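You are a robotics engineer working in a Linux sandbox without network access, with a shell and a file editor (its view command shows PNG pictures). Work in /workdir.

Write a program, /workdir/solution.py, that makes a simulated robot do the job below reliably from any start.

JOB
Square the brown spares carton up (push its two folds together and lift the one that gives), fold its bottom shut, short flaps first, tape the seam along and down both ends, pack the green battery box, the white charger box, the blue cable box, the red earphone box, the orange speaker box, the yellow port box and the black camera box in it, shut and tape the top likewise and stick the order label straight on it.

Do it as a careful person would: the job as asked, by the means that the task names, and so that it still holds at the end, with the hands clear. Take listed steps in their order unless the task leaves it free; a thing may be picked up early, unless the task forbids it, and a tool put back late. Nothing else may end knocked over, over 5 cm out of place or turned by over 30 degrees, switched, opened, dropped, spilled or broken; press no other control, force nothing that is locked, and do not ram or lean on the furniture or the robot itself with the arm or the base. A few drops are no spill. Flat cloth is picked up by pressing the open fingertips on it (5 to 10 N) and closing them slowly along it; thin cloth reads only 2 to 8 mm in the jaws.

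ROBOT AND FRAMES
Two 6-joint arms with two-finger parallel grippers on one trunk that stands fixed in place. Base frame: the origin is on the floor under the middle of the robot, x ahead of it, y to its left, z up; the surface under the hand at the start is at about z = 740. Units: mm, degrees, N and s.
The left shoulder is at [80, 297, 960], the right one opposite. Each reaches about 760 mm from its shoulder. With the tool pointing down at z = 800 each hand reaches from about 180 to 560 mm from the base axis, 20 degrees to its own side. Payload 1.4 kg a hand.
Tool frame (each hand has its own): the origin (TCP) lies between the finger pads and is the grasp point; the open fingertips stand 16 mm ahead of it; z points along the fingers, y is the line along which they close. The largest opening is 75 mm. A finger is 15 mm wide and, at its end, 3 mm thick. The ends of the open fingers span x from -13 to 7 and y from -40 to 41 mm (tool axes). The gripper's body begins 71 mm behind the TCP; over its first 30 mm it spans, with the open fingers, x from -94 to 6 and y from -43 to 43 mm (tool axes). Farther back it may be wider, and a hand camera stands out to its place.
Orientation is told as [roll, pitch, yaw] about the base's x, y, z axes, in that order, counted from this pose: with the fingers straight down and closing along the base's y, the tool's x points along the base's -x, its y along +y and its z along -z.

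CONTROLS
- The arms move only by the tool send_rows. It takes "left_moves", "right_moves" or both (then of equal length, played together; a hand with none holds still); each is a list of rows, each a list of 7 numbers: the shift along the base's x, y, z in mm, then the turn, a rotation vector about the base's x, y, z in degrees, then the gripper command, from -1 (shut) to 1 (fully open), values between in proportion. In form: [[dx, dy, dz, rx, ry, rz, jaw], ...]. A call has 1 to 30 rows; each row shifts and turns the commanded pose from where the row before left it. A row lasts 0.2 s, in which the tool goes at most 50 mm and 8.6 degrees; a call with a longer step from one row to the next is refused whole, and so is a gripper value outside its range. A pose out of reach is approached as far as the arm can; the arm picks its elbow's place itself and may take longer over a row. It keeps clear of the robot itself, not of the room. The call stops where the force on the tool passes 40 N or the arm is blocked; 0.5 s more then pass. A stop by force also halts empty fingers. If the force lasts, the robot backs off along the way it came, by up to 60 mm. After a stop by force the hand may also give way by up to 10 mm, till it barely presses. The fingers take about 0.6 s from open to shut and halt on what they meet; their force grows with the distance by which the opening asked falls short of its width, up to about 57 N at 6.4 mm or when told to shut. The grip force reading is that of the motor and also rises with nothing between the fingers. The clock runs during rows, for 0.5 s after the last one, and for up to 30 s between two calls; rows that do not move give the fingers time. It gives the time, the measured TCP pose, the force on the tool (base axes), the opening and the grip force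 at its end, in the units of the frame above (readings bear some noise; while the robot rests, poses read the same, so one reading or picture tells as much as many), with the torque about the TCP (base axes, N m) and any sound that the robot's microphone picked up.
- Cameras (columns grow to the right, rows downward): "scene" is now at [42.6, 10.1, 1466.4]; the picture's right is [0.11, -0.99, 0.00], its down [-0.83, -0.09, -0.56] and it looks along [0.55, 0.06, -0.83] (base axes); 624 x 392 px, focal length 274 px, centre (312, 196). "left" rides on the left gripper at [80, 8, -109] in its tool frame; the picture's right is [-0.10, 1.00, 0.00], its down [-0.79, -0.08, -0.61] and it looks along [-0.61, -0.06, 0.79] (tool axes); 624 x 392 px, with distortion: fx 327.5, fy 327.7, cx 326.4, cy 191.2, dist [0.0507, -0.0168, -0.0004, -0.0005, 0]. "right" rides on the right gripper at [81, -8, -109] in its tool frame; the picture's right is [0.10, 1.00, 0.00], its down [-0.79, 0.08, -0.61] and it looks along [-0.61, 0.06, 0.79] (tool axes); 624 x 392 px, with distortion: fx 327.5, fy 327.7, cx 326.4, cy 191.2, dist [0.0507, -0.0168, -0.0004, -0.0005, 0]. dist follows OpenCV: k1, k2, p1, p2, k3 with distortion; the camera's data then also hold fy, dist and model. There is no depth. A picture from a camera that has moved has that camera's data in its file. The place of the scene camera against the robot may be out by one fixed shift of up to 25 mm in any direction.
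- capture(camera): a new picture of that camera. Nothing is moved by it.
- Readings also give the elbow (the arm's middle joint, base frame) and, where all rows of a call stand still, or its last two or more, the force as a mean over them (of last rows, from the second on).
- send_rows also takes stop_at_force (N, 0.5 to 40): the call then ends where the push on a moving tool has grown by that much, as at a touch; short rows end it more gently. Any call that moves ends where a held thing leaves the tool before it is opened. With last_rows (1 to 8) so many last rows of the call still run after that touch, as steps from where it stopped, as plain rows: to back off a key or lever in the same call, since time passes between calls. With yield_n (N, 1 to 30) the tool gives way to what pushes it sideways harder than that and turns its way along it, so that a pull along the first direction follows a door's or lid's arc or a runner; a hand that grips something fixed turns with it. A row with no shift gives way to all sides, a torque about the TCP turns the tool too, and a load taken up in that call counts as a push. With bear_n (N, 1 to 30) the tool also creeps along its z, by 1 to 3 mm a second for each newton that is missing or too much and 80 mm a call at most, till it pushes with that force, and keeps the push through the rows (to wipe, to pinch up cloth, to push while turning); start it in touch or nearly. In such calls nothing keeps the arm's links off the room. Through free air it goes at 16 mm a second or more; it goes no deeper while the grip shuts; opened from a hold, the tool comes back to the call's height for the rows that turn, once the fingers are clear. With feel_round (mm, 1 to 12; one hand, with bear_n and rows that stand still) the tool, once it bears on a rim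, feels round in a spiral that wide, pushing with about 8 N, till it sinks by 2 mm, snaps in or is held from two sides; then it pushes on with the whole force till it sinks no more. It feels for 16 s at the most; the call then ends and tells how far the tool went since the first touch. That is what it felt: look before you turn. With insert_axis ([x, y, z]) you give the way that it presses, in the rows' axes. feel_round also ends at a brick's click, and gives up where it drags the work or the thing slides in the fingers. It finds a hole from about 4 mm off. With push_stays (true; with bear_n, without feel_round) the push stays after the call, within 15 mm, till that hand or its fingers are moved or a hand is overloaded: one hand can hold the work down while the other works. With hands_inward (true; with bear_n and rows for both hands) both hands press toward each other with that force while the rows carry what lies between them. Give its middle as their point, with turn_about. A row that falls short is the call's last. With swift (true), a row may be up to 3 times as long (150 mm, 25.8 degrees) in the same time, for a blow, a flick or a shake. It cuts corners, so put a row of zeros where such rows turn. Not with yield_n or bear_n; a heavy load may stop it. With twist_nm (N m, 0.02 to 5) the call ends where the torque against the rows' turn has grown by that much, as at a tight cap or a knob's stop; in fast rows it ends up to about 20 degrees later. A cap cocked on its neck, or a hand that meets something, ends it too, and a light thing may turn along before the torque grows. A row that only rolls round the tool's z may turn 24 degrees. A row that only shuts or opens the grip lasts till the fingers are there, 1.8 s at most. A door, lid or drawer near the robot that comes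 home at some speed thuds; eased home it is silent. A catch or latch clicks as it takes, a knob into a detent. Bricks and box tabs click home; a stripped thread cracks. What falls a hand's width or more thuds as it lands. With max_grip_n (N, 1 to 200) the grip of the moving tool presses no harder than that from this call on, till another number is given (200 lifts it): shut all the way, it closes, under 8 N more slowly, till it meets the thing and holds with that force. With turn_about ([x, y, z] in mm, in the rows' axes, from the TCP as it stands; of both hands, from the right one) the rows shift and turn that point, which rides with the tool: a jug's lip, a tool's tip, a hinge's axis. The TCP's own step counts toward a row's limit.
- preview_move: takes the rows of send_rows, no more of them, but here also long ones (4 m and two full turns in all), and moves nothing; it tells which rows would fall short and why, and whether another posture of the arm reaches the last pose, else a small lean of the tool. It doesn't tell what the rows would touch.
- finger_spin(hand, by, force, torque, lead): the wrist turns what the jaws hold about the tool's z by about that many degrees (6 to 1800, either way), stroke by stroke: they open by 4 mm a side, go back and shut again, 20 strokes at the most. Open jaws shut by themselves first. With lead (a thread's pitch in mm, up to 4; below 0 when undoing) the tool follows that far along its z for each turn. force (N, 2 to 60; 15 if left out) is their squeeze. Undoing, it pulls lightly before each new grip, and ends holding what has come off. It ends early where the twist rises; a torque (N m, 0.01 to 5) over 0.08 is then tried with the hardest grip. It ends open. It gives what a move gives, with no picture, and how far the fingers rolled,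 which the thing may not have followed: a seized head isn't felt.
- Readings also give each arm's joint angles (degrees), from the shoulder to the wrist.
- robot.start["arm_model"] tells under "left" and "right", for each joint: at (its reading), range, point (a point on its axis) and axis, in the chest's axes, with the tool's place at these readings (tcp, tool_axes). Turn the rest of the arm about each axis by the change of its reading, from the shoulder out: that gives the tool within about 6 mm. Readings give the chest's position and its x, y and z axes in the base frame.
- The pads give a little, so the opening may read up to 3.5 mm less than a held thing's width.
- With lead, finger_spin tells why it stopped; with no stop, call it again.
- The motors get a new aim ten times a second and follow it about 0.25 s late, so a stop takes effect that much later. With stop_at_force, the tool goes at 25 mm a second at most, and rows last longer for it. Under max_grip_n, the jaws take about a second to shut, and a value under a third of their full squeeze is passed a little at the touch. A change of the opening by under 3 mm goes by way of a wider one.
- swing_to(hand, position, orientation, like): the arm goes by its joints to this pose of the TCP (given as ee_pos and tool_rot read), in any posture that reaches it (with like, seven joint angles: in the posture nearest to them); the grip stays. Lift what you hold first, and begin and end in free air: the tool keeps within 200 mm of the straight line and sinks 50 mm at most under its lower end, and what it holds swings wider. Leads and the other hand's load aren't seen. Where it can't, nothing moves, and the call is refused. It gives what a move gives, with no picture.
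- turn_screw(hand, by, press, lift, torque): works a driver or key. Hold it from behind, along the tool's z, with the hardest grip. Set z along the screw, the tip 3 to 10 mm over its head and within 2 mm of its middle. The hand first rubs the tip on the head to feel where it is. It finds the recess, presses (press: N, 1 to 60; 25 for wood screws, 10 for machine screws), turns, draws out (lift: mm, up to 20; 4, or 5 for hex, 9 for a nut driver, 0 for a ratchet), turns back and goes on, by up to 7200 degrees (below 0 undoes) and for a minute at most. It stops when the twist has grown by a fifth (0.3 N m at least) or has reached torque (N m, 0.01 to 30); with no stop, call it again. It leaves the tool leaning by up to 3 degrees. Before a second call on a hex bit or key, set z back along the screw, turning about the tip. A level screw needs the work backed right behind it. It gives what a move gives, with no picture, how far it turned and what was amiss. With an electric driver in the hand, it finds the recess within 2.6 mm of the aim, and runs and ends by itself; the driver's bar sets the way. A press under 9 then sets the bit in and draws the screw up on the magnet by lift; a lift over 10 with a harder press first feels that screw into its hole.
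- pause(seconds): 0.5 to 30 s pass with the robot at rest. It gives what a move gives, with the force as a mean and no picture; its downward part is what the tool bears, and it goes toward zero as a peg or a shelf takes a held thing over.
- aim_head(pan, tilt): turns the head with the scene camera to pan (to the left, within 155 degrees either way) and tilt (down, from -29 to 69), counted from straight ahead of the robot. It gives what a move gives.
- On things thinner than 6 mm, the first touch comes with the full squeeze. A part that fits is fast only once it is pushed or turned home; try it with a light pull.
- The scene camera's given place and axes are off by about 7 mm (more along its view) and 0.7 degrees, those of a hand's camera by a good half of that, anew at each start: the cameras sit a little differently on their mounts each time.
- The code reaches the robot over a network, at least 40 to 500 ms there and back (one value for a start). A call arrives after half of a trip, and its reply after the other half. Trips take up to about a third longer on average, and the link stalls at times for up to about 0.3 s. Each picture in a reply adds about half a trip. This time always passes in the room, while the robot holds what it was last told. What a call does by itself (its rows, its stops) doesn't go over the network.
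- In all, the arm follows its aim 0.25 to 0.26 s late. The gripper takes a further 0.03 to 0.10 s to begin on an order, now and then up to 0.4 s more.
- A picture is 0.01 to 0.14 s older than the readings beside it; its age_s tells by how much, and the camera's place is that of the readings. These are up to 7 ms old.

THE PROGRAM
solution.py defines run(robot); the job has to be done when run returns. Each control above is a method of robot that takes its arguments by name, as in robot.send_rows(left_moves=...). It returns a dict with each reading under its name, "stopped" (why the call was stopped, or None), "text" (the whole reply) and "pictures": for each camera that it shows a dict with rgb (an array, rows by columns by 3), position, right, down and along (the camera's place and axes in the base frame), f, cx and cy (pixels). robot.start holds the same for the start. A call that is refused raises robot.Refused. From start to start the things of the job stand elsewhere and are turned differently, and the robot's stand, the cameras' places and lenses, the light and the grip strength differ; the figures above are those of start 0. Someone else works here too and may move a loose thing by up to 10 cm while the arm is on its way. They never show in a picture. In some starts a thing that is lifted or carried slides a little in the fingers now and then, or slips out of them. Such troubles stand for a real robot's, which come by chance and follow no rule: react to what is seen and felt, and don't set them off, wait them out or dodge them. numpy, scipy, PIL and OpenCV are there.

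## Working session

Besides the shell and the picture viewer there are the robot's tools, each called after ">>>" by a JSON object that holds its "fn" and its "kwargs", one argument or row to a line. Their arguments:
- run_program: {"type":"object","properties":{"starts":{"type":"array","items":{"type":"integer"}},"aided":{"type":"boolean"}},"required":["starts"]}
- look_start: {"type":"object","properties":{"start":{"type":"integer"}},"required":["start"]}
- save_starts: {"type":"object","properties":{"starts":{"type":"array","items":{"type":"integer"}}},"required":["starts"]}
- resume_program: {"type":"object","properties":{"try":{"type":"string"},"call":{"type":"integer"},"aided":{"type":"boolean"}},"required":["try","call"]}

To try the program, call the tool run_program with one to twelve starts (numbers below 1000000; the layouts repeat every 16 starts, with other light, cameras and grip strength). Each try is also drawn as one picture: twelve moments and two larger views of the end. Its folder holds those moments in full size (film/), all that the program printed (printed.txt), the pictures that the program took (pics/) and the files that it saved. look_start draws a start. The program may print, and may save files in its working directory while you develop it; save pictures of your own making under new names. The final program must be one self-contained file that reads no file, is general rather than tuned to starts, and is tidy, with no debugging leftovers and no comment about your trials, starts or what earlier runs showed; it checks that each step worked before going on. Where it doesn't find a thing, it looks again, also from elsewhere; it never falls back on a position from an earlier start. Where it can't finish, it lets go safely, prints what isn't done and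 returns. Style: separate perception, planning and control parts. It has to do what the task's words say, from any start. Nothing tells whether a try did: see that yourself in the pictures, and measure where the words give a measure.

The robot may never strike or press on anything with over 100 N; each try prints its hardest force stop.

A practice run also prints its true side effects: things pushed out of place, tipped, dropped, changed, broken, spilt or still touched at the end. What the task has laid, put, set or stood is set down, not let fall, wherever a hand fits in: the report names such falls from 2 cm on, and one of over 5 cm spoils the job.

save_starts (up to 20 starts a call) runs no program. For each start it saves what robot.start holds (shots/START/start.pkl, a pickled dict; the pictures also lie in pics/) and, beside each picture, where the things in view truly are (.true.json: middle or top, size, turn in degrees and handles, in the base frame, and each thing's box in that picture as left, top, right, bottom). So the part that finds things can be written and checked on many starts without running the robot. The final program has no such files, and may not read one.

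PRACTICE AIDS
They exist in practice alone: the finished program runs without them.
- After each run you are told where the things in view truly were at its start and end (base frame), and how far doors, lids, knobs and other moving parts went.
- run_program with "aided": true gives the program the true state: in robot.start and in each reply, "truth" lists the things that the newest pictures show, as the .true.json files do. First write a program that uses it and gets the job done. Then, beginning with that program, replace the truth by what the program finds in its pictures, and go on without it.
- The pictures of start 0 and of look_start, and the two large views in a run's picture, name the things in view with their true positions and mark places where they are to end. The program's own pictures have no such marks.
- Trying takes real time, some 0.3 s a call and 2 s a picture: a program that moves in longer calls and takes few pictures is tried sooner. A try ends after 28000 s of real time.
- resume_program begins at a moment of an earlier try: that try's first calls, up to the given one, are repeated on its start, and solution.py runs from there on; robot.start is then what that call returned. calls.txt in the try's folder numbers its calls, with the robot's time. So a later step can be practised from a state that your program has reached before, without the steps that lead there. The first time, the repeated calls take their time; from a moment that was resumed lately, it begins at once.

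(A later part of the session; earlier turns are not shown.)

>>> {"fn": "run_program", "kwargs": {
  "starts": [248,249,250,251,263,264,265,266,267,279]
}}

```text
start 248: the program ran to its end; ended at 1180 s after 533 calls; force stops 0; side effects: none; picture: runs/090_start248/film.png
truly, at the start (base frame, mm): brown spares carton middle [387.0, 98.0, 742.0], turned -89.0 degrees; green battery box middle [584.0, 106.0, 749.0], turned -150.0 degrees; brown spares carton inside top [342.0, 97.0, 828.0], turned -89.0 degrees; white charger box middle [265.0, 300.0, 757.0], turned -74.0 degrees; blue cable box middle [436.0, 268.0, 752.0], turned -98.0 degrees; red earphone box middle [364.0, 380.0, 754.0], turned -163.0 degrees; orange speaker box middle [585.0, 222.0, 753.0], turned 178.0 degrees; yellow port box middle [310.0, -267.0, 750.0], turned -60.0 degrees; black camera box middle [575.0, 364.0, 751.0], turned 25.0 degrees; order label middle [651.0, -319.0, 815.0], turned -134.0 degrees; brown spares carton left bottom flap middle [296.0, 132.0, 749.0], turned to 0.0 degrees (shut 90.0, open 0.0); brown spares carton left wall middle [386.0, 133.0, 749.0], turned to 2.0 degrees (shut 90.0, open 0.0); brown spares carton front bottom flap middle [293.0, 96.0, 742.0], turned to 0.0 degrees (shut 90.0, open 0.0); brown spares carton back bottom flap middle [295.0, -73.0, 752.0], turned to 0.0 degrees (shut 90.0, open 0.0); brown spares carton left top flap middle [476.0, 134.0, 749.0], turned to 0.0 degrees (shut 90.0, open 0.0); brown spares carton back wall middle [389.0, -72.0, 752.0], turned to 178.0 degrees (shut 90.0, open 0.0)
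truly, at the end (base frame, mm): brown spares carton middle [461.0, 100.0, 792.0], turned -29.0 degrees; order label middle [420.0, -27.0, 845.0], turned -119.0 degrees; brown spares carton left top flap middle [353.0, 61.0, 839.0], turned to 90.0 degrees (shut 90.0, open 0.0); red tape gun middle [395.0, -303.0, 769.0], turned 6.0 degrees; brown spares carton left wall middle [314.0, 81.0, 792.0], turned to 88.6 degrees (shut 90.0, open 0.0); brown spares carton front top flap middle [441.0, 62.0, 843.0], turned to 90.2 degrees (shut 90.0, open 0.0); brown spares carton back top flap middle [402.0, -16.0, 843.0], turned to 90.2 degrees (shut 90.0, open 0.0); brown spares carton back wall middle [382.0, -54.0, 792.0], turned to 91.4 degrees (shut 90.0, open 0.0); brown spares carton right top flap middle [490.0, -16.0, 839.0], turned to 90.0 degrees (shut 90.0, open 0.0)
truly, parts that move: brown spares carton left bottom flap turns from 90 (shut) to 0 (open) degrees: 0 at the start, 0 to 147.3 on the way, 89.7 at the end; brown spares carton left wall turns from 90 (shut) to 0 (open) degrees: 2 at the start, 2 to 135 on the way, 88.6 at the end; brown spares carton front bottom flap turns from 90 (shut) to 0 (open) degrees: 0 at the start, -1.5 to 90.3 on the way, 90 at the end; brown spares carton back bottom flap turns from 90 (shut) to 0 (open) degrees: 0 at the start, -1.5 to 90.3 on the way, 90 at the end; brown spares carton left top flap turns from 90 (shut) to 0 (open) degrees: 0 at the start, -1.7 to 145.9 on the way, 90 at the end; brown spares carton back wall turns from 90 (shut) to 0 (open) degrees: 178 at the start, 45 to 178 on the way, 91.4 at the end; brown spares carton front top flap turns from 90 (shut) to 0 (open) degrees: 0 at the start, 0 to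 90.3 on the way, 90.2 at the end; brown spares carton back top flap turns from 90 (shut) to 0 (open) degrees: 0 at the start, -1.3 to 90.3 on the way, 90.2 at the end
Drawing back, as the left hand has missed its grasp.
The order is packed, taped and labelled.

start 249: the program ran to its end; ended at 1110 s after 499 calls; force stops 0; side effects: none; picture: runs/090_start249/film.png
truly, at the start (base frame, mm): brown spares carton middle [514.0, -56.0, 742.0], turned -88.0 degrees; green battery box middle [501.0, 157.0, 749.0], turned -89.0 degrees; brown spares carton inside top [470.0, -58.0, 828.0], turned -88.0 degrees; white charger box middle [382.0, 141.0, 757.0], turned -61.0 degrees; blue cable box middle [596.0, 129.0, 752.0], turned 21.0 degrees; red earphone box middle [398.0, 241.0, 754.0], turned -26.0 degrees; orange speaker box middle [646.0, 226.0, 753.0], turned -30.0 degrees; yellow port box middle [400.0, -434.0, 750.0], turned -97.0 degrees; black camera box middle [512.0, 246.0, 751.0], turned -87.0 degrees; brown spares carton back bottom flap middle [428.0, -230.0, 752.0], turned to 0.0 degrees (shut 90.0, open 0.0); brown spares carton front bottom flap middle [421.0, -60.0, 742.0], turned to 0.0 degrees (shut 90.0, open 0.0); brown spares carton left bottom flap middle [423.0, -25.0, 749.0], turned to 0.0 degrees (shut 90.0, open 0.0); open hand-over box middle [610.0, 450.0, 782.0], turned 0.0 degrees; brown spares carton back wall middle [522.0, -226.0, 752.0], turned to 178.0 degrees (shut 90.0, open 0.0); brown spares carton left wall middle [513.0, -21.0, 749.0], turned to 2.0 degrees (shut 90.0, open 0.0); screws drawer middle [701.0, 647.0, 844.0], slid to -0.0 (shut 0.0, open 110.0)
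truly, at the end (base frame, mm): brown spares carton middle [473.0, 65.0, 792.0], turned -30.0 degrees; order label middle [431.0, -57.0, 845.0], turned -119.0 degrees; brown spares carton back top flap middle [412.0, -50.0, 843.0], turned to 90.2 degrees (shut 90.0, open 0.0); brown spares carton left top flap middle [364.0, 28.0, 839.0], turned to 90.0 degrees (shut 90.0, open 0.0); brown spares carton back wall middle [390.0, -88.0, 792.0], turned to 91.2 degrees (shut 90.0, open 0.0); brown spares carton left wall middle [326.0, 49.0, 792.0], turned to 88.8 degrees (shut 90.0, open 0.0); brown spares carton front top flap middle [452.0, 27.0, 843.0], turned to 90.2 degrees (shut 90.0, open 0.0); brown spares carton right top flap middle [500.0, -51.0, 839.0], turned to 90.0 degrees (shut 90.0, open 0.0); red tape gun middle [499.0, -459.0, 769.0], turned 6.0 degrees
truly, parts that move: brown spares carton back bottom flap turns from 90 (shut) to 0 (open) degrees: 0 at the start, 0 to 90.3 on the way, 90 at the end; brown spares carton front bottom flap turns from 90 (shut) to 0 (open) degrees: 0 at the start, -0.6 to 90.3 on the way, 90 at the end; brown spares carton left bottom flap turns from 90 (shut) to 0 (open) degrees: 0 at the start, 0 to 145 on the way, 89.7 at the end; brown spares carton back wall turns from 90 (shut) to 0 (open) degrees: 178 at the start, 45 to 178 on the way, 91.2 at the end; brown spares carton left wall turns from 90 (shut) to 0 (open) degrees: 2 at the start, 2 to 135 on the way, 88.8 at the end; screws drawer slides from 0 (shut) to 110 (open) mm: -0 at the start, -0 to -0 on the way, -0 at the end; brown spares carton left top flap turns from 90 (shut) to 0 (open) degrees: 0 at the start, 0 to 145.9 on the way, 90 at the end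; brown spares carton front top flap turns from 90 (shut) to 0 (open) degrees: 0 at the start, 0 to 90.3 on the way, 90.2 at the end
The order is packed, taped and labelled.

start 250: the program ran to its end; ended at 1092 s after 503 calls; force stops 0; side effects: none; picture: runs/090_start250/film.png
truly, at the start (base frame, mm): brown spares carton middle [435.0, 95.0, 742.0], turned -90.0 degrees; green battery box middle [506.0, 274.0, 749.0], turned 47.0 degrees; brown spares carton inside top [390.0, 95.0, 828.0], turned -90.0 degrees; white charger box middle [635.0, 372.0, 757.0], turned 108.0 degrees; blue cable box middle [637.0, 126.0, 752.0], turned 145.0 degrees; red earphone box middle [317.0, 343.0, 754.0], turned -175.0 degrees; orange speaker box middle [418.0, 407.0, 753.0], turned 38.0 degrees; yellow port box middle [334.0, -258.0, 750.0], turned -87.0 degrees; black camera box middle [650.0, 221.0, 751.0], turned -41.0 degrees; order label middle [671.0, -288.0, 815.0], turned -132.0 degrees; brown spares carton back bottom flap middle [341.0, -75.0, 752.0], turned to 0.0 degrees (shut 90.0, open 0.0); brown spares carton front bottom flap middle [341.0, 95.0, 742.0], turned to 0.0 degrees (shut 90.0, open 0.0); brown spares carton back wall middle [435.0, -75.0, 752.0], turned to 178.0 degrees (shut 90.0, open 0.0); brown spares carton left bottom flap middle [345.0, 130.0, 749.0], turned to 0.0 degrees (shut 90.0, open 0.0); brown spares carton left wall middle [435.0, 130.0, 749.0], turned to 2.0 degrees (shut 90.0, open 0.0); brown spares carton back top flap middle [529.0, -75.0, 752.0], turned to 0.0 degrees (shut 90.0, open 0.0)
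truly, at the end (base frame, mm): brown spares carton middle [466.0, 102.0, 792.0], turned -28.0 degrees; order label middle [420.0, -28.0, 845.0], turned -119.0 degrees; brown spares carton left top flap middle [358.0, 63.0, 839.0], turned to 90.0 degrees (shut 90.0, open 0.0); brown spares carton left wall middle [320.0, 82.0, 792.0], turned to 88.6 degrees (shut 90.0, open 0.0); brown spares carton front top flap middle [446.0, 64.0, 843.0], turned to 90.2 degrees (shut 90.0, open 0.0); red tape gun middle [447.0, -307.0, 769.0], turned 5.0 degrees; brown spares carton back top flap middle [408.0, -15.0, 843.0], turned to 90.2 degrees (shut 90.0, open 0.0); brown spares carton back wall middle [388.0, -53.0, 792.0], turned to 91.4 degrees (shut 90.0, open 0.0); brown spares carton right top flap middle [496.0, -13.0, 839.0], turned to 90.0 degrees (shut 90.0, open 0.0)
truly, parts that move: brown spares carton back bottom flap turns from 90 (shut) to 0 (open) degrees: 0 at the start, 0 to 90.3 on the way, 90 at the end; brown spares carton front bottom flap turns from 90 (shut) to 0 (open) degrees: 0 at the start, -0.8 to 90.3 on the way, 90 at the end; brown spares carton back wall turns from 90 (shut) to 0 (open) degrees: 178 at the start, 45 to 178 on the way, 91.4 at the end; brown spares carton left bottom flap turns from 90 (shut) to 0 (open) degrees: 0 at the start, 0 to 149.1 on the way, 89.7 at the end; brown spares carton left wall turns from 90 (shut) to 0 (open) degrees: 2 at the start, 2 to 135 on the way, 88.6 at the end; brown spares carton back top flap turns from 90 (shut) to 0 (open) degrees: 0 at the start, -1.2 to 90.3 on the way, 90.2 at the end; brown spares carton left top flap turns from 90 (shut) to 0 (open) degrees: 0 at the start, -1.5 to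 145.9 on the way, 90 at the end; brown spares carton front top flap turns from 90 (shut) to 0 (open) degrees: 0 at the start, 0 to 90.3 on the way, 90.2 at the end
Drawing back, as the right hand has missed its grasp.
The order is packed, taped and labelled.

start 251: the program ran to its end; ended at 1051 s after 474 calls; force stops 0; side effects: none; picture: runs/090_start251/film.png
truly, at the start (base frame, mm): brown spares carton middle [443.0, 59.0, 742.0], turned -92.0 degrees; green battery box middle [350.0, 286.0, 749.0], turned 46.0 degrees; brown spares carton inside top [399.0, 61.0, 828.0], turned -92.0 degrees; white charger box middle [427.0, 401.0, 757.0], turned -130.0 degrees; blue cable box middle [513.0, 240.0, 752.0], turned 85.0 degrees; red earphone box middle [248.0, 265.0, 754.0], turned -9.0 degrees; orange speaker box middle [539.0, 401.0, 753.0], turned 68.0 degrees; yellow port box middle [291.0, -266.0, 750.0], turned -83.0 degrees; black camera box middle [322.0, 396.0, 751.0], turned -93.0 degrees; order label middle [659.0, -309.0, 815.0], turned -127.0 degrees; brown spares carton back bottom flap middle [343.0, -107.0, 752.0], turned to 0.0 degrees (shut 90.0, open 0.0); brown spares carton back wall middle [437.0, -111.0, 752.0], turned to 178.0 degrees (shut 90.0, open 0.0); brown spares carton front bottom flap middle [349.0, 62.0, 742.0], turned to 0.0 degrees (shut 90.0, open 0.0); brown spares carton left bottom flap middle [355.0, 97.0, 749.0], turned to 0.0 degrees (shut 90.0, open 0.0); brown spares carton back top flap middle [531.0, -114.0, 752.0], turned to 0.0 degrees (shut 90.0, open 0.0); brown spares carton left wall middle [444.0, 94.0, 749.0], turned to 2.0 degrees (shut 90.0, open 0.0)
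truly, at the end (base frame, mm): brown spares carton middle [473.0, 59.0, 792.0], turned -37.0 degrees; order label middle [413.0, -60.0, 845.0], turned -127.0 degrees; red tape gun middle [402.0, -309.0, 769.0], turned 5.0 degrees; brown spares carton left top flap middle [360.0, 37.0, 839.0], turned to 90.0 degrees (shut 90.0, open 0.0); brown spares carton back top flap middle [398.0, -48.0, 843.0], turned to 90.2 degrees (shut 90.0, open 0.0); brown spares carton left wall middle [325.0, 61.0, 792.0], turned to 88.6 degrees (shut 90.0, open 0.0); brown spares carton back wall middle [372.0, -82.0, 792.0], turned to 91.4 degrees (shut 90.0, open 0.0); brown spares carton front top flap middle [447.0, 25.0, 843.0], turned to 90.2 degrees (shut 90.0, open 0.0); brown spares carton right top flap middle [485.0, -59.0, 839.0], turned to 90.0 degrees (shut 90.0, open 0.0); brown spares carton right wall middle [520.0, -84.0, 792.0], turned to 88.6 degrees (shut 90.0, open 0.0)
truly, parts that move: brown spares carton back bottom flap turns from 90 (shut) to 0 (open) degrees: 0 at the start, -1.5 to 90.3 on the way, 90 at the end; brown spares carton back wall turns from 90 (shut) to 0 (open) degrees: 178 at the start, 45 to 178 on the way, 91.4 at the end; brown spares carton front bottom flap turns from 90 (shut) to 0 (open) degrees: 0 at the start, -1.5 to 90.3 on the way, 90 at the end; brown spares carton left bottom flap turns from 90 (shut) to 0 (open) degrees: 0 at the start, 0 to 148.5 on the way, 89.7 at the end; brown spares carton back top flap turns from 90 (shut) to 0 (open) degrees: 0 at the start, -1.6 to 90.3 on the way, 90.2 at the end; brown spares carton left wall turns from 90 (shut) to 0 (open) degrees: 2 at the start, 2 to 135 on the way, 88.6 at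 the end; brown spares carton left top flap turns from 90 (shut) to 0 (open) degrees: 0 at the start, -1.5 to 145.9 on the way, 90 at the end; brown spares carton front top flap turns from 90 (shut) to 0 (open) degrees: 0 at the start, 0 to 90.3 on the way, 90.2 at the end
The order is packed, taped and labelled.

start 263: the program ran to its end; ended at 1258 s after 545 calls; force stops 0; side effects: none; picture: runs/090_start263/film.png
truly, at the start (base frame, mm): brown spares carton middle [523.0, -87.0, 742.0], turned -100.0 degrees; green battery box middle [547.0, 227.0, 749.0], turned 51.0 degrees; brown spares carton inside top [479.0, -79.0, 828.0], turned -100.0 degrees; white charger box middle [379.0, 130.0, 757.0], turned 167.0 degrees; blue cable box middle [722.0, -102.0, 752.0], turned 53.0 degrees; red earphone box middle [421.0, 231.0, 754.0], turned -140.0 degrees; orange speaker box middle [678.0, 191.0, 753.0], turned 149.0 degrees; yellow port box middle [480.0, -414.0, 750.0], turned -116.0 degrees; black camera box middle [743.0, 35.0, 751.0], turned 151.0 degrees; order label middle [779.0, -458.0, 815.0], turned -147.0 degrees; brown spares carton back bottom flap middle [400.0, -237.0, 752.0], turned to 0.0 degrees (shut 90.0, open 0.0); brown spares carton right bottom flap middle [398.0, -272.0, 745.0], turned to -0.0 degrees (shut 90.0, open 0.0); brown spares carton front bottom flap middle [431.0, -70.0, 742.0], turned to 0.0 degrees (shut 90.0, open 0.0); brown spares carton back wall middle [492.0, -254.0, 752.0], turned to 178.0 degrees (shut 90.0, open 0.0); brown spares carton left bottom flap middle [441.0, -36.0, 749.0], turned to 0.0 degrees (shut 90.0, open 0.0); brown spares carton left wall middle [529.0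, -52.0, 749.0], turned to 2.0 degrees (shut 90.0, open 0.0)
truly, at the end (base frame, mm): brown spares carton middle [522.0, 49.0, 792.0], turned -33.0 degrees; order label middle [475.0, -67.0, 845.0], turned -122.0 degrees; brown spares carton back top flap middle [454.0, -62.0, 843.0], turned to 90.1 degrees (shut 90.0, open 0.0); brown spares carton back wall middle [431.0, -99.0, 792.0], turned to 91.3 degrees (shut 90.0, open 0.0); brown spares carton left top flap middle [411.0, 19.0, 839.0], turned to 89.9 degrees (shut 90.0, open 0.0); brown spares carton left wall middle [374.0, 41.0, 792.0], turned to 88.7 degrees (shut 90.0, open 0.0); brown spares carton right top flap middle [542.0, -68.0, 839.0], turned to 90.1 degrees (shut 90.0, open 0.0); brown spares carton front top flap middle [498.0, 13.0, 843.0], turned to 90.2 degrees (shut 90.0, open 0.0)
truly, parts that move: brown spares carton back bottom flap turns from 90 (shut) to 0 (open) degrees: 0 at the start, -0.6 to 90.3 on the way, 90 at the end; brown spares carton right bottom flap turns from 90 (shut) to 0 (open) degrees: -0 at the start, -0 to 147.8 on the way, 89.7 at the end; brown spares carton front bottom flap turns from 90 (shut) to 0 (open) degrees: 0 at the start, -0.7 to 90.3 on the way, 90 at the end; brown spares carton back wall turns from 90 (shut) to 0 (open) degrees: 178 at the start, 45 to 178 on the way, 91.3 at the end; brown spares carton left bottom flap turns from 90 (shut) to 0 (open) degrees: 0 at the start, 0 to 144.2 on the way, 89.7 at the end; brown spares carton left wall turns from 90 (shut) to 0 (open) degrees: 2 at the start, 2 to 135 on the way, 88.7 at the end; brown spares carton left top flap turns from 90 (shut) to 0 (open) degrees: 0 at the start, 0 to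 141.3 on the way, 89.9 at the end; brown spares carton front top flap turns from 90 (shut) to 0 (open) degrees: 0 at the start, 0 to 90.3 on the way, 90.2 at the end
The order is packed, taped and labelled.

start 264: the program ran to its end; ended at 1017 s after 498 calls; force stops 0; side effects: none; picture: runs/090_start264/film.png
truly, at the start (base frame, mm): brown spares carton middle [387.0, 98.0, 742.0], turned -89.0 degrees; green battery box middle [584.0, 106.0, 749.0], turned -150.0 degrees; brown spares carton inside top [342.0, 97.0, 828.0], turned -89.0 degrees; white charger box middle [265.0, 300.0, 757.0], turned -74.0 degrees; blue cable box middle [436.0, 268.0, 752.0], turned -98.0 degrees; red earphone box middle [364.0, 380.0, 754.0], turned -163.0 degrees; orange speaker box middle [585.0, 222.0, 753.0], turned 178.0 degrees; yellow port box middle [310.0, -267.0, 750.0], turned -60.0 degrees; black camera box middle [575.0, 364.0, 751.0], turned 25.0 degrees; order label middle [651.0, -319.0, 815.0], turned -134.0 degrees; brown spares carton back bottom flap middle [295.0, -73.0, 752.0], turned to 0.0 degrees (shut 90.0, open 0.0); brown spares carton back wall middle [389.0, -72.0, 752.0], turned to 178.0 degrees (shut 90.0, open 0.0); brown spares carton front bottom flap middle [293.0, 96.0, 742.0], turned to 0.0 degrees (shut 90.0, open 0.0); brown spares carton left bottom flap middle [296.0, 132.0, 749.0], turned to 0.0 degrees (shut 90.0, open 0.0); brown spares carton left wall middle [386.0, 133.0, 749.0], turned to 2.0 degrees (shut 90.0, open 0.0); brown spares carton back top flap middle [482.0, -71.0, 752.0], turned to 0.0 degrees (shut 90.0, open 0.0)
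truly, at the end (base frame, mm): brown spares carton middle [457.0, 103.0, 792.0], turned -28.0 degrees; order label middle [420.0, -26.0, 845.0], turned -119.0 degrees; brown spares carton left top flap middle [349.0, 64.0, 839.0], turned to 89.9 degrees (shut 90.0, open 0.0); red tape gun middle [402.0, -308.0, 769.0], turned 5.0 degrees; brown spares carton left wall middle [310.0, 83.0, 792.0], turned to 88.7 degrees (shut 90.0, open 0.0); brown spares carton front top flap middle [437.0, 65.0, 843.0], turned to 90.2 degrees (shut 90.0, open 0.0); brown spares carton back top flap middle [399.0, -14.0, 843.0], turned to 90.2 degrees (shut 90.0, open 0.0); brown spares carton back wall middle [378.0, -52.0, 792.0], turned to 91.3 degrees (shut 90.0, open 0.0); brown spares carton right top flap middle [487.0, -12.0, 839.0], turned to 89.9 degrees (shut 90.0, open 0.0)
truly, parts that move: brown spares carton back bottom flap turns from 90 (shut) to 0 (open) degrees: 0 at the start, -1.2 to 90.3 on the way, 90 at the end; brown spares carton back wall turns from 90 (shut) to 0 (open) degrees: 178 at the start, 45 to 178 on the way, 91.3 at the end; brown spares carton front bottom flap turns from 90 (shut) to 0 (open) degrees: 0 at the start, -1 to 90.3 on the way, 90 at the end; brown spares carton left bottom flap turns from 90 (shut) to 0 (open) degrees: 0 at the start, 0 to 148.4 on the way, 89.7 at the end; brown spares carton left wall turns from 90 (shut) to 0 (open) degrees: 2 at the start, 2 to 135 on the way, 88.7 at the end; brown spares carton back top flap turns from 90 (shut) to 0 (open) degrees: 0 at the start, -1.9 to 90.3 on the way, 90.2 at the end; brown spares carton left top flap turns from 90 (shut) to 0 (open) degrees: 0 at the start, -1.5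 to 145.9 on the way, 89.9 at the end; brown spares carton front top flap turns from 90 (shut) to 0 (open) degrees: 0 at the start, 0 to 90.3 on the way, 90.2 at the end
The order is packed, taped and labelled.

start 265: the program ran to its end; ended at 1172 s after 521 calls; force stops 0; side effects: none; picture: runs/090_start265/film.png
truly, at the start (base frame, mm): brown spares carton middle [514.0, -56.0, 742.0], turned -88.0 degrees; green battery box middle [501.0, 157.0, 749.0], turned -89.0 degrees; brown spares carton inside top [470.0, -58.0, 828.0], turned -88.0 degrees; white charger box middle [382.0, 141.0, 757.0], turned -61.0 degrees; blue cable box middle [596.0, 129.0, 752.0], turned 21.0 degrees; red earphone box middle [398.0, 241.0, 754.0], turned -26.0 degrees; orange speaker box middle [646.0, 226.0, 753.0], turned -30.0 degrees; yellow port box middle [400.0, -434.0, 750.0], turned -97.0 degrees; black camera box middle [512.0, 246.0, 751.0], turned -87.0 degrees; order label middle [767.0, -439.0, 815.0], turned -137.0 degrees; brown spares carton front bottom flap middle [421.0, -60.0, 742.0], turned to 0.0 degrees (shut 90.0, open 0.0); brown spares carton left bottom flap middle [423.0, -25.0, 749.0], turned to 0.0 degrees (shut 90.0, open 0.0); brown spares carton back bottom flap middle [428.0, -230.0, 752.0], turned to 0.0 degrees (shut 90.0, open 0.0); brown spares carton left wall middle [513.0, -21.0, 749.0], turned to 2.0 degrees (shut 90.0, open 0.0); brown spares carton back wall middle [522.0, -226.0, 752.0], turned to 178.0 degrees (shut 90.0, open 0.0); brown spares carton front top flap middle [608.0, -52.0, 742.0], turned to 0.0 degrees (shut 90.0, open 0.0)
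truly, at the end (base frame, mm): brown spares carton middle [476.0, 64.0, 792.0], turned -30.0 degrees; order label middle [438.0, -59.0, 845.0], turned -121.0 degrees; brown spares carton back top flap middle [414.0, -51.0, 843.0], turned to 90.3 degrees (shut 90.0, open 0.0); brown spares carton left top flap middle [367.0, 28.0, 839.0], turned to 90.0 degrees (shut 90.0, open 0.0); brown spares carton back wall middle [393.0, -88.0, 792.0], turned to 91.3 degrees (shut 90.0, open 0.0); brown spares carton left wall middle [329.0, 49.0, 792.0], turned to 88.7 degrees (shut 90.0, open 0.0); brown spares carton front top flap middle [455.0, 27.0, 843.0], turned to 90.2 degrees (shut 90.0, open 0.0); brown spares carton right top flap middle [502.0, -52.0, 839.0], turned to 90.0 degrees (shut 90.0, open 0.0); red tape gun middle [494.0, -457.0, 769.0], turned 4.0 degrees
truly, parts that move: brown spares carton front bottom flap turns from 90 (shut) to 0 (open) degrees: 0 at the start, -1.4 to 90.3 on the way, 90 at the end; brown spares carton left bottom flap turns from 90 (shut) to 0 (open) degrees: 0 at the start, -0.3 to 145.6 on the way, 89.7 at the end; brown spares carton back bottom flap turns from 90 (shut) to 0 (open) degrees: 0 at the start, -1.4 to 90.3 on the way, 90 at the end; brown spares carton left wall turns from 90 (shut) to 0 (open) degrees: 2 at the start, 2 to 135 on the way, 88.7 at the end; brown spares carton back wall turns from 90 (shut) to 0 (open) degrees: 178 at the start, 45 to 178 on the way, 91.3 at the end; brown spares carton front top flap turns from 90 (shut) to 0 (open) degrees: 0 at the start, 0 to 90.3 on the way, 90.2 at the end; brown spares carton left top flap turns from 90 (shut) to 0 (open) degrees: 0 at the start, 0 to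 145.8 on the way, 90 at the end; brown spares carton back top flap turns from 90 (shut) to 0 (open) degrees: -0 at the start, -1.7 to 90.3 on the way, 90.3 at the end
The order is packed, taped and labelled.

start 266: the program ran to its end; ended at 1135 s after 510 calls; force stops 0; side effects: none; picture: runs/090_start266/film.png
truly, at the start (base frame, mm): brown spares carton middle [435.0, 95.0, 742.0], turned -90.0 degrees; green battery box middle [506.0, 274.0, 749.0], turned 47.0 degrees; brown spares carton inside top [390.0, 95.0, 828.0], turned -90.0 degrees; white charger box middle [635.0, 372.0, 757.0], turned 108.0 degrees; blue cable box middle [637.0, 126.0, 752.0], turned 145.0 degrees; red earphone box middle [317.0, 343.0, 754.0], turned -175.0 degrees; orange speaker box middle [418.0, 407.0, 753.0], turned 38.0 degrees; yellow port box middle [334.0, -258.0, 750.0], turned -87.0 degrees; black camera box middle [650.0, 221.0, 751.0], turned -41.0 degrees; order label middle [671.0, -288.0, 815.0], turned -132.0 degrees; brown spares carton back bottom flap middle [341.0, -75.0, 752.0], turned to 0.0 degrees (shut 90.0, open 0.0); brown spares carton left bottom flap middle [345.0, 130.0, 749.0], turned to 0.0 degrees (shut 90.0, open 0.0); brown spares carton front bottom flap middle [341.0, 95.0, 742.0], turned to 0.0 degrees (shut 90.0, open 0.0); brown spares carton left wall middle [435.0, 130.0, 749.0], turned to 2.0 degrees (shut 90.0, open 0.0); brown spares carton back wall middle [435.0, -75.0, 752.0], turned to 178.0 degrees (shut 90.0, open 0.0); brown spares carton left top flap middle [525.0, 130.0, 749.0], turned to 0.0 degrees (shut 90.0, open 0.0)
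truly, at the end (base frame, mm): brown spares carton middle [465.0, 104.0, 792.0], turned -28.0 degrees; order label middle [424.0, -21.0, 845.0], turned -119.0 degrees; brown spares carton left top flap middle [357.0, 64.0, 839.0], turned to 90.0 degrees (shut 90.0, open 0.0); brown spares carton left wall middle [318.0, 83.0, 792.0], turned to 88.8 degrees (shut 90.0, open 0.0); brown spares carton front top flap middle [445.0, 66.0, 843.0], turned to 90.2 degrees (shut 90.0, open 0.0); red tape gun middle [450.0, -304.0, 769.0], turned 5.0 degrees; brown spares carton back top flap middle [407.0, -13.0, 843.0], turned to 90.3 degrees (shut 90.0, open 0.0); brown spares carton back wall middle [387.0, -51.0, 792.0], turned to 91.2 degrees (shut 90.0, open 0.0); brown spares carton right top flap middle [495.0, -11.0, 839.0], turned to 90.0 degrees (shut 90.0, open 0.0)
truly, parts that move: brown spares carton back bottom flap turns from 90 (shut) to 0 (open) degrees: 0 at the start, 0 to 90.3 on the way, 90 at the end; brown spares carton left bottom flap turns from 90 (shut) to 0 (open) degrees: 0 at the start, 0 to 150.1 on the way, 89.7 at the end; brown spares carton front bottom flap turns from 90 (shut) to 0 (open) degrees: 0 at the start, -0.8 to 90.3 on the way, 90 at the end; brown spares carton left wall turns from 90 (shut) to 0 (open) degrees: 2 at the start, 2 to 135 on the way, 88.8 at the end; brown spares carton back wall turns from 90 (shut) to 0 (open) degrees: 178 at the start, 45 to 178 on the way, 91.2 at the end; brown spares carton left top flap turns from 90 (shut) to 0 (open) degrees: 0 at the start, -1.5 to 145.9 on the way, 90 at the end; brown spares carton front top flap turns from 90 (shut) to 0 (open) degrees: 0 at the start, 0 to 90.3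 on the way, 90.2 at the end; brown spares carton back top flap turns from 90 (shut) to 0 (open) degrees: 0 at the start, -1.5 to 90.3 on the way, 90.3 at the end
The order is packed, taped and labelled.

start 267: the program ran to its end; ended at 1062 s after 462 calls; force stops 0; side effects: none; picture: runs/090_start267/film.png
truly, at the start (base frame, mm): brown spares carton middle [443.0, 59.0, 742.0], turned -92.0 degrees; green battery box middle [350.0, 286.0, 749.0], turned 46.0 degrees; brown spares carton inside top [399.0, 61.0, 828.0], turned -92.0 degrees; white charger box middle [427.0, 401.0, 757.0], turned -130.0 degrees; blue cable box middle [513.0, 240.0, 752.0], turned 85.0 degrees; red earphone box middle [248.0, 265.0, 754.0], turned -9.0 degrees; orange speaker box middle [539.0, 401.0, 753.0], turned 68.0 degrees; yellow port box middle [291.0, -266.0, 750.0], turned -83.0 degrees; black camera box middle [322.0, 396.0, 751.0], turned -93.0 degrees; brown spares carton back bottom flap middle [343.0, -107.0, 752.0], turned to 0.0 degrees (shut 90.0, open 0.0); brown spares carton left bottom flap middle [355.0, 97.0, 749.0], turned to 0.0 degrees (shut 90.0, open 0.0); brown spares carton front bottom flap middle [349.0, 62.0, 742.0], turned to 0.0 degrees (shut 90.0, open 0.0); brown spares carton back wall middle [437.0, -111.0, 752.0], turned to 178.0 degrees (shut 90.0, open 0.0); brown spares carton left wall middle [444.0, 94.0, 749.0], turned to 2.0 degrees (shut 90.0, open 0.0); brown spares carton back top flap middle [531.0, -114.0, 752.0], turned to 0.0 degrees (shut 90.0, open 0.0); brown spares carton left top flap middle [534.0, 91.0, 749.0], turned to 0.0 degrees (shut 90.0, open 0.0)
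truly, at the end (base frame, mm): brown spares carton middle [471.0, 63.0, 792.0], turned -36.0 degrees; order label middle [413.0, -58.0, 845.0], turned -126.0 degrees; red tape gun middle [402.0, -309.0, 769.0], turned 5.0 degrees; brown spares carton left top flap middle [359.0, 38.0, 839.0], turned to 90.0 degrees (shut 90.0, open 0.0); brown spares carton back top flap middle [399.0, -45.0, 843.0], turned to 90.2 degrees (shut 90.0, open 0.0); brown spares carton left wall middle [323.0, 62.0, 792.0], turned to 88.5 degrees (shut 90.0, open 0.0); brown spares carton back wall middle [374.0, -81.0, 792.0], turned to 91.5 degrees (shut 90.0, open 0.0); brown spares carton front top flap middle [446.0, 28.0, 843.0], turned to 90.2 degrees (shut 90.0, open 0.0); brown spares carton right top flap middle [486.0, -55.0, 839.0], turned to 90.0 degrees (shut 90.0, open 0.0)
truly, parts that move: brown spares carton back bottom flap turns from 90 (shut) to 0 (open) degrees: 0 at the start, -1.5 to 90.3 on the way, 90 at the end; brown spares carton left bottom flap turns from 90 (shut) to 0 (open) degrees: 0 at the start, 0 to 147.8 on the way, 89.7 at the end; brown spares carton front bottom flap turns from 90 (shut) to 0 (open) degrees: 0 at the start, -1.5 to 90.3 on the way, 90 at the end; brown spares carton back wall turns from 90 (shut) to 0 (open) degrees: 178 at the start, 45 to 178 on the way, 91.5 at the end; brown spares carton left wall turns from 90 (shut) to 0 (open) degrees: 2 at the start, 2 to 135 on the way, 88.5 at the end; brown spares carton back top flap turns from 90 (shut) to 0 (open) degrees: 0 at the start, -1.7 to 90.3 on the way, 90.2 at the end; brown spares carton left top flap turns from 90 (shut) to 0 (open) degrees: 0 at the start, -0.8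 to 145.9 on the way, 90 at the end; brown spares carton front top flap turns from 90 (shut) to 0 (open) degrees: 0 at the start, -0.1 to 90.3 on the way, 90.2 at the end
The order is packed, taped and labelled.

start 279: the program ran to its end; ended at 1230 s after 579 calls; force stops 0; side effects: none; picture: runs/090_start279/film.png
truly, at the start (base frame, mm): brown spares carton middle [523.0, -87.0, 742.0], turned -100.0 degrees; green battery box middle [547.0, 227.0, 749.0], turned 51.0 degrees; brown spares carton inside top [479.0, -79.0, 828.0], turned -100.0 degrees; white charger box middle [379.0, 130.0, 757.0], turned 167.0 degrees; blue cable box middle [722.0, -102.0, 752.0], turned 53.0 degrees; red earphone box middle [421.0, 231.0, 754.0], turned -140.0 degrees; orange speaker box middle [678.0, 191.0, 753.0], turned 149.0 degrees; yellow port box middle [480.0, -414.0, 750.0], turned -116.0 degrees; black camera box middle [743.0, 35.0, 751.0], turned 151.0 degrees; brown spares carton back bottom flap middle [400.0, -237.0, 752.0], turned to 0.0 degrees (shut 90.0, open 0.0); brown spares carton back wall middle [492.0, -254.0, 752.0], turned to 178.0 degrees (shut 90.0, open 0.0); brown spares carton front bottom flap middle [431.0, -70.0, 742.0], turned to 0.0 degrees (shut 90.0, open 0.0); brown spares carton left bottom flap middle [441.0, -36.0, 749.0], turned to 0.0 degrees (shut 90.0, open 0.0); brown spares carton left wall middle [529.0, -52.0, 749.0], turned to 2.0 degrees (shut 90.0, open 0.0); brown spares carton back top flap middle [585.0, -271.0, 752.0], turned to 0.0 degrees (shut 90.0, open 0.0); brown spares carton front top flap middle [615.0, -103.0, 742.0], turned to 0.0 degrees (shut 90.0, open 0.0)
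truly, at the end (base frame, mm): brown spares carton middle [545.0, 72.0, 792.0], turned -29.0 degrees; green battery box middle [587.0, -19.0, 756.0], turned 58.0 degrees; white charger box middle [512.0, -30.0, 777.0], turned 38.0 degrees; orange speaker box middle [495.0, 4.0, 794.0], turned -126.0 degrees; black camera box middle [535.0, 40.0, 782.0], turned 54.0 degrees; order label middle [779.0, -458.0, 815.0], turned -147.0 degrees; brown spares carton back top flap middle [462.0, -79.0, 886.0], turned to 1.5 degrees (shut 90.0, open 0.0); brown spares carton left top flap middle [434.0, 35.0, 849.0], turned to 76.2 degrees (shut 90.0, open 0.0); brown spares carton left wall middle [397.0, 55.0, 792.0], turned to 89.4 degrees (shut 90.0, open 0.0); brown spares carton front top flap middle [544.0, 71.0, 886.0], turned to 1.5 degrees (shut 90.0, open 0.0); brown spares carton back wall middle [462.0, -80.0, 792.0], turned to 90.6 degrees (shut 90.0, open 0.0)
truly, parts that move: brown spares carton back bottom flap turns from 90 (shut) to 0 (open) degrees: 0 at the start, 0 to 90.3 on the way, 90 at the end; brown spares carton back wall turns from 90 (shut) to 0 (open) degrees: 178 at the start, 45 to 178 on the way, 90.6 at the end; brown spares carton front bottom flap turns from 90 (shut) to 0 (open) degrees: 0 at the start, -0.3 to 90.3 on the way, 90 at the end; brown spares carton left bottom flap turns from 90 (shut) to 0 (open) degrees: 0 at the start, 0 to 144.3 on the way, 89.7 at the end; brown spares carton left wall turns from 90 (shut) to 0 (open) degrees: 2 at the start, 2 to 135 on the way, 89.4 at the end; brown spares carton back top flap turns from 90 (shut) to 0 (open) degrees: 0 at the start, -1.2 to 4.5 on the way, 1.5 at the end; brown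 spares carton front top flap turns from 90 (shut) to 0 (open) degrees: 0 at the start, 0 to 7.3 on the way, 1.5 at the end; brown spares carton left top flap turns from 90 (shut) to 0 (open) degrees: 0 at the start, 0 to 126.4 on the way, 76.2 at the end
Drawing back, as the fingers have slipped on the long flaps.
Drawing back, as the fingers have slipped on the long flaps.
Drawing back, as the fingers have slipped on the long flaps.
Drawing back, as the fingers have slipped on the long flaps.
Drawing back, as the fingers have slipped on the long flaps.
Drawing back, as the fingers have slipped on the long flaps.
Stopped at step 20, as the fingers have slipped on the long flaps.
Not done: shut and tape the top; stick the label on.
```

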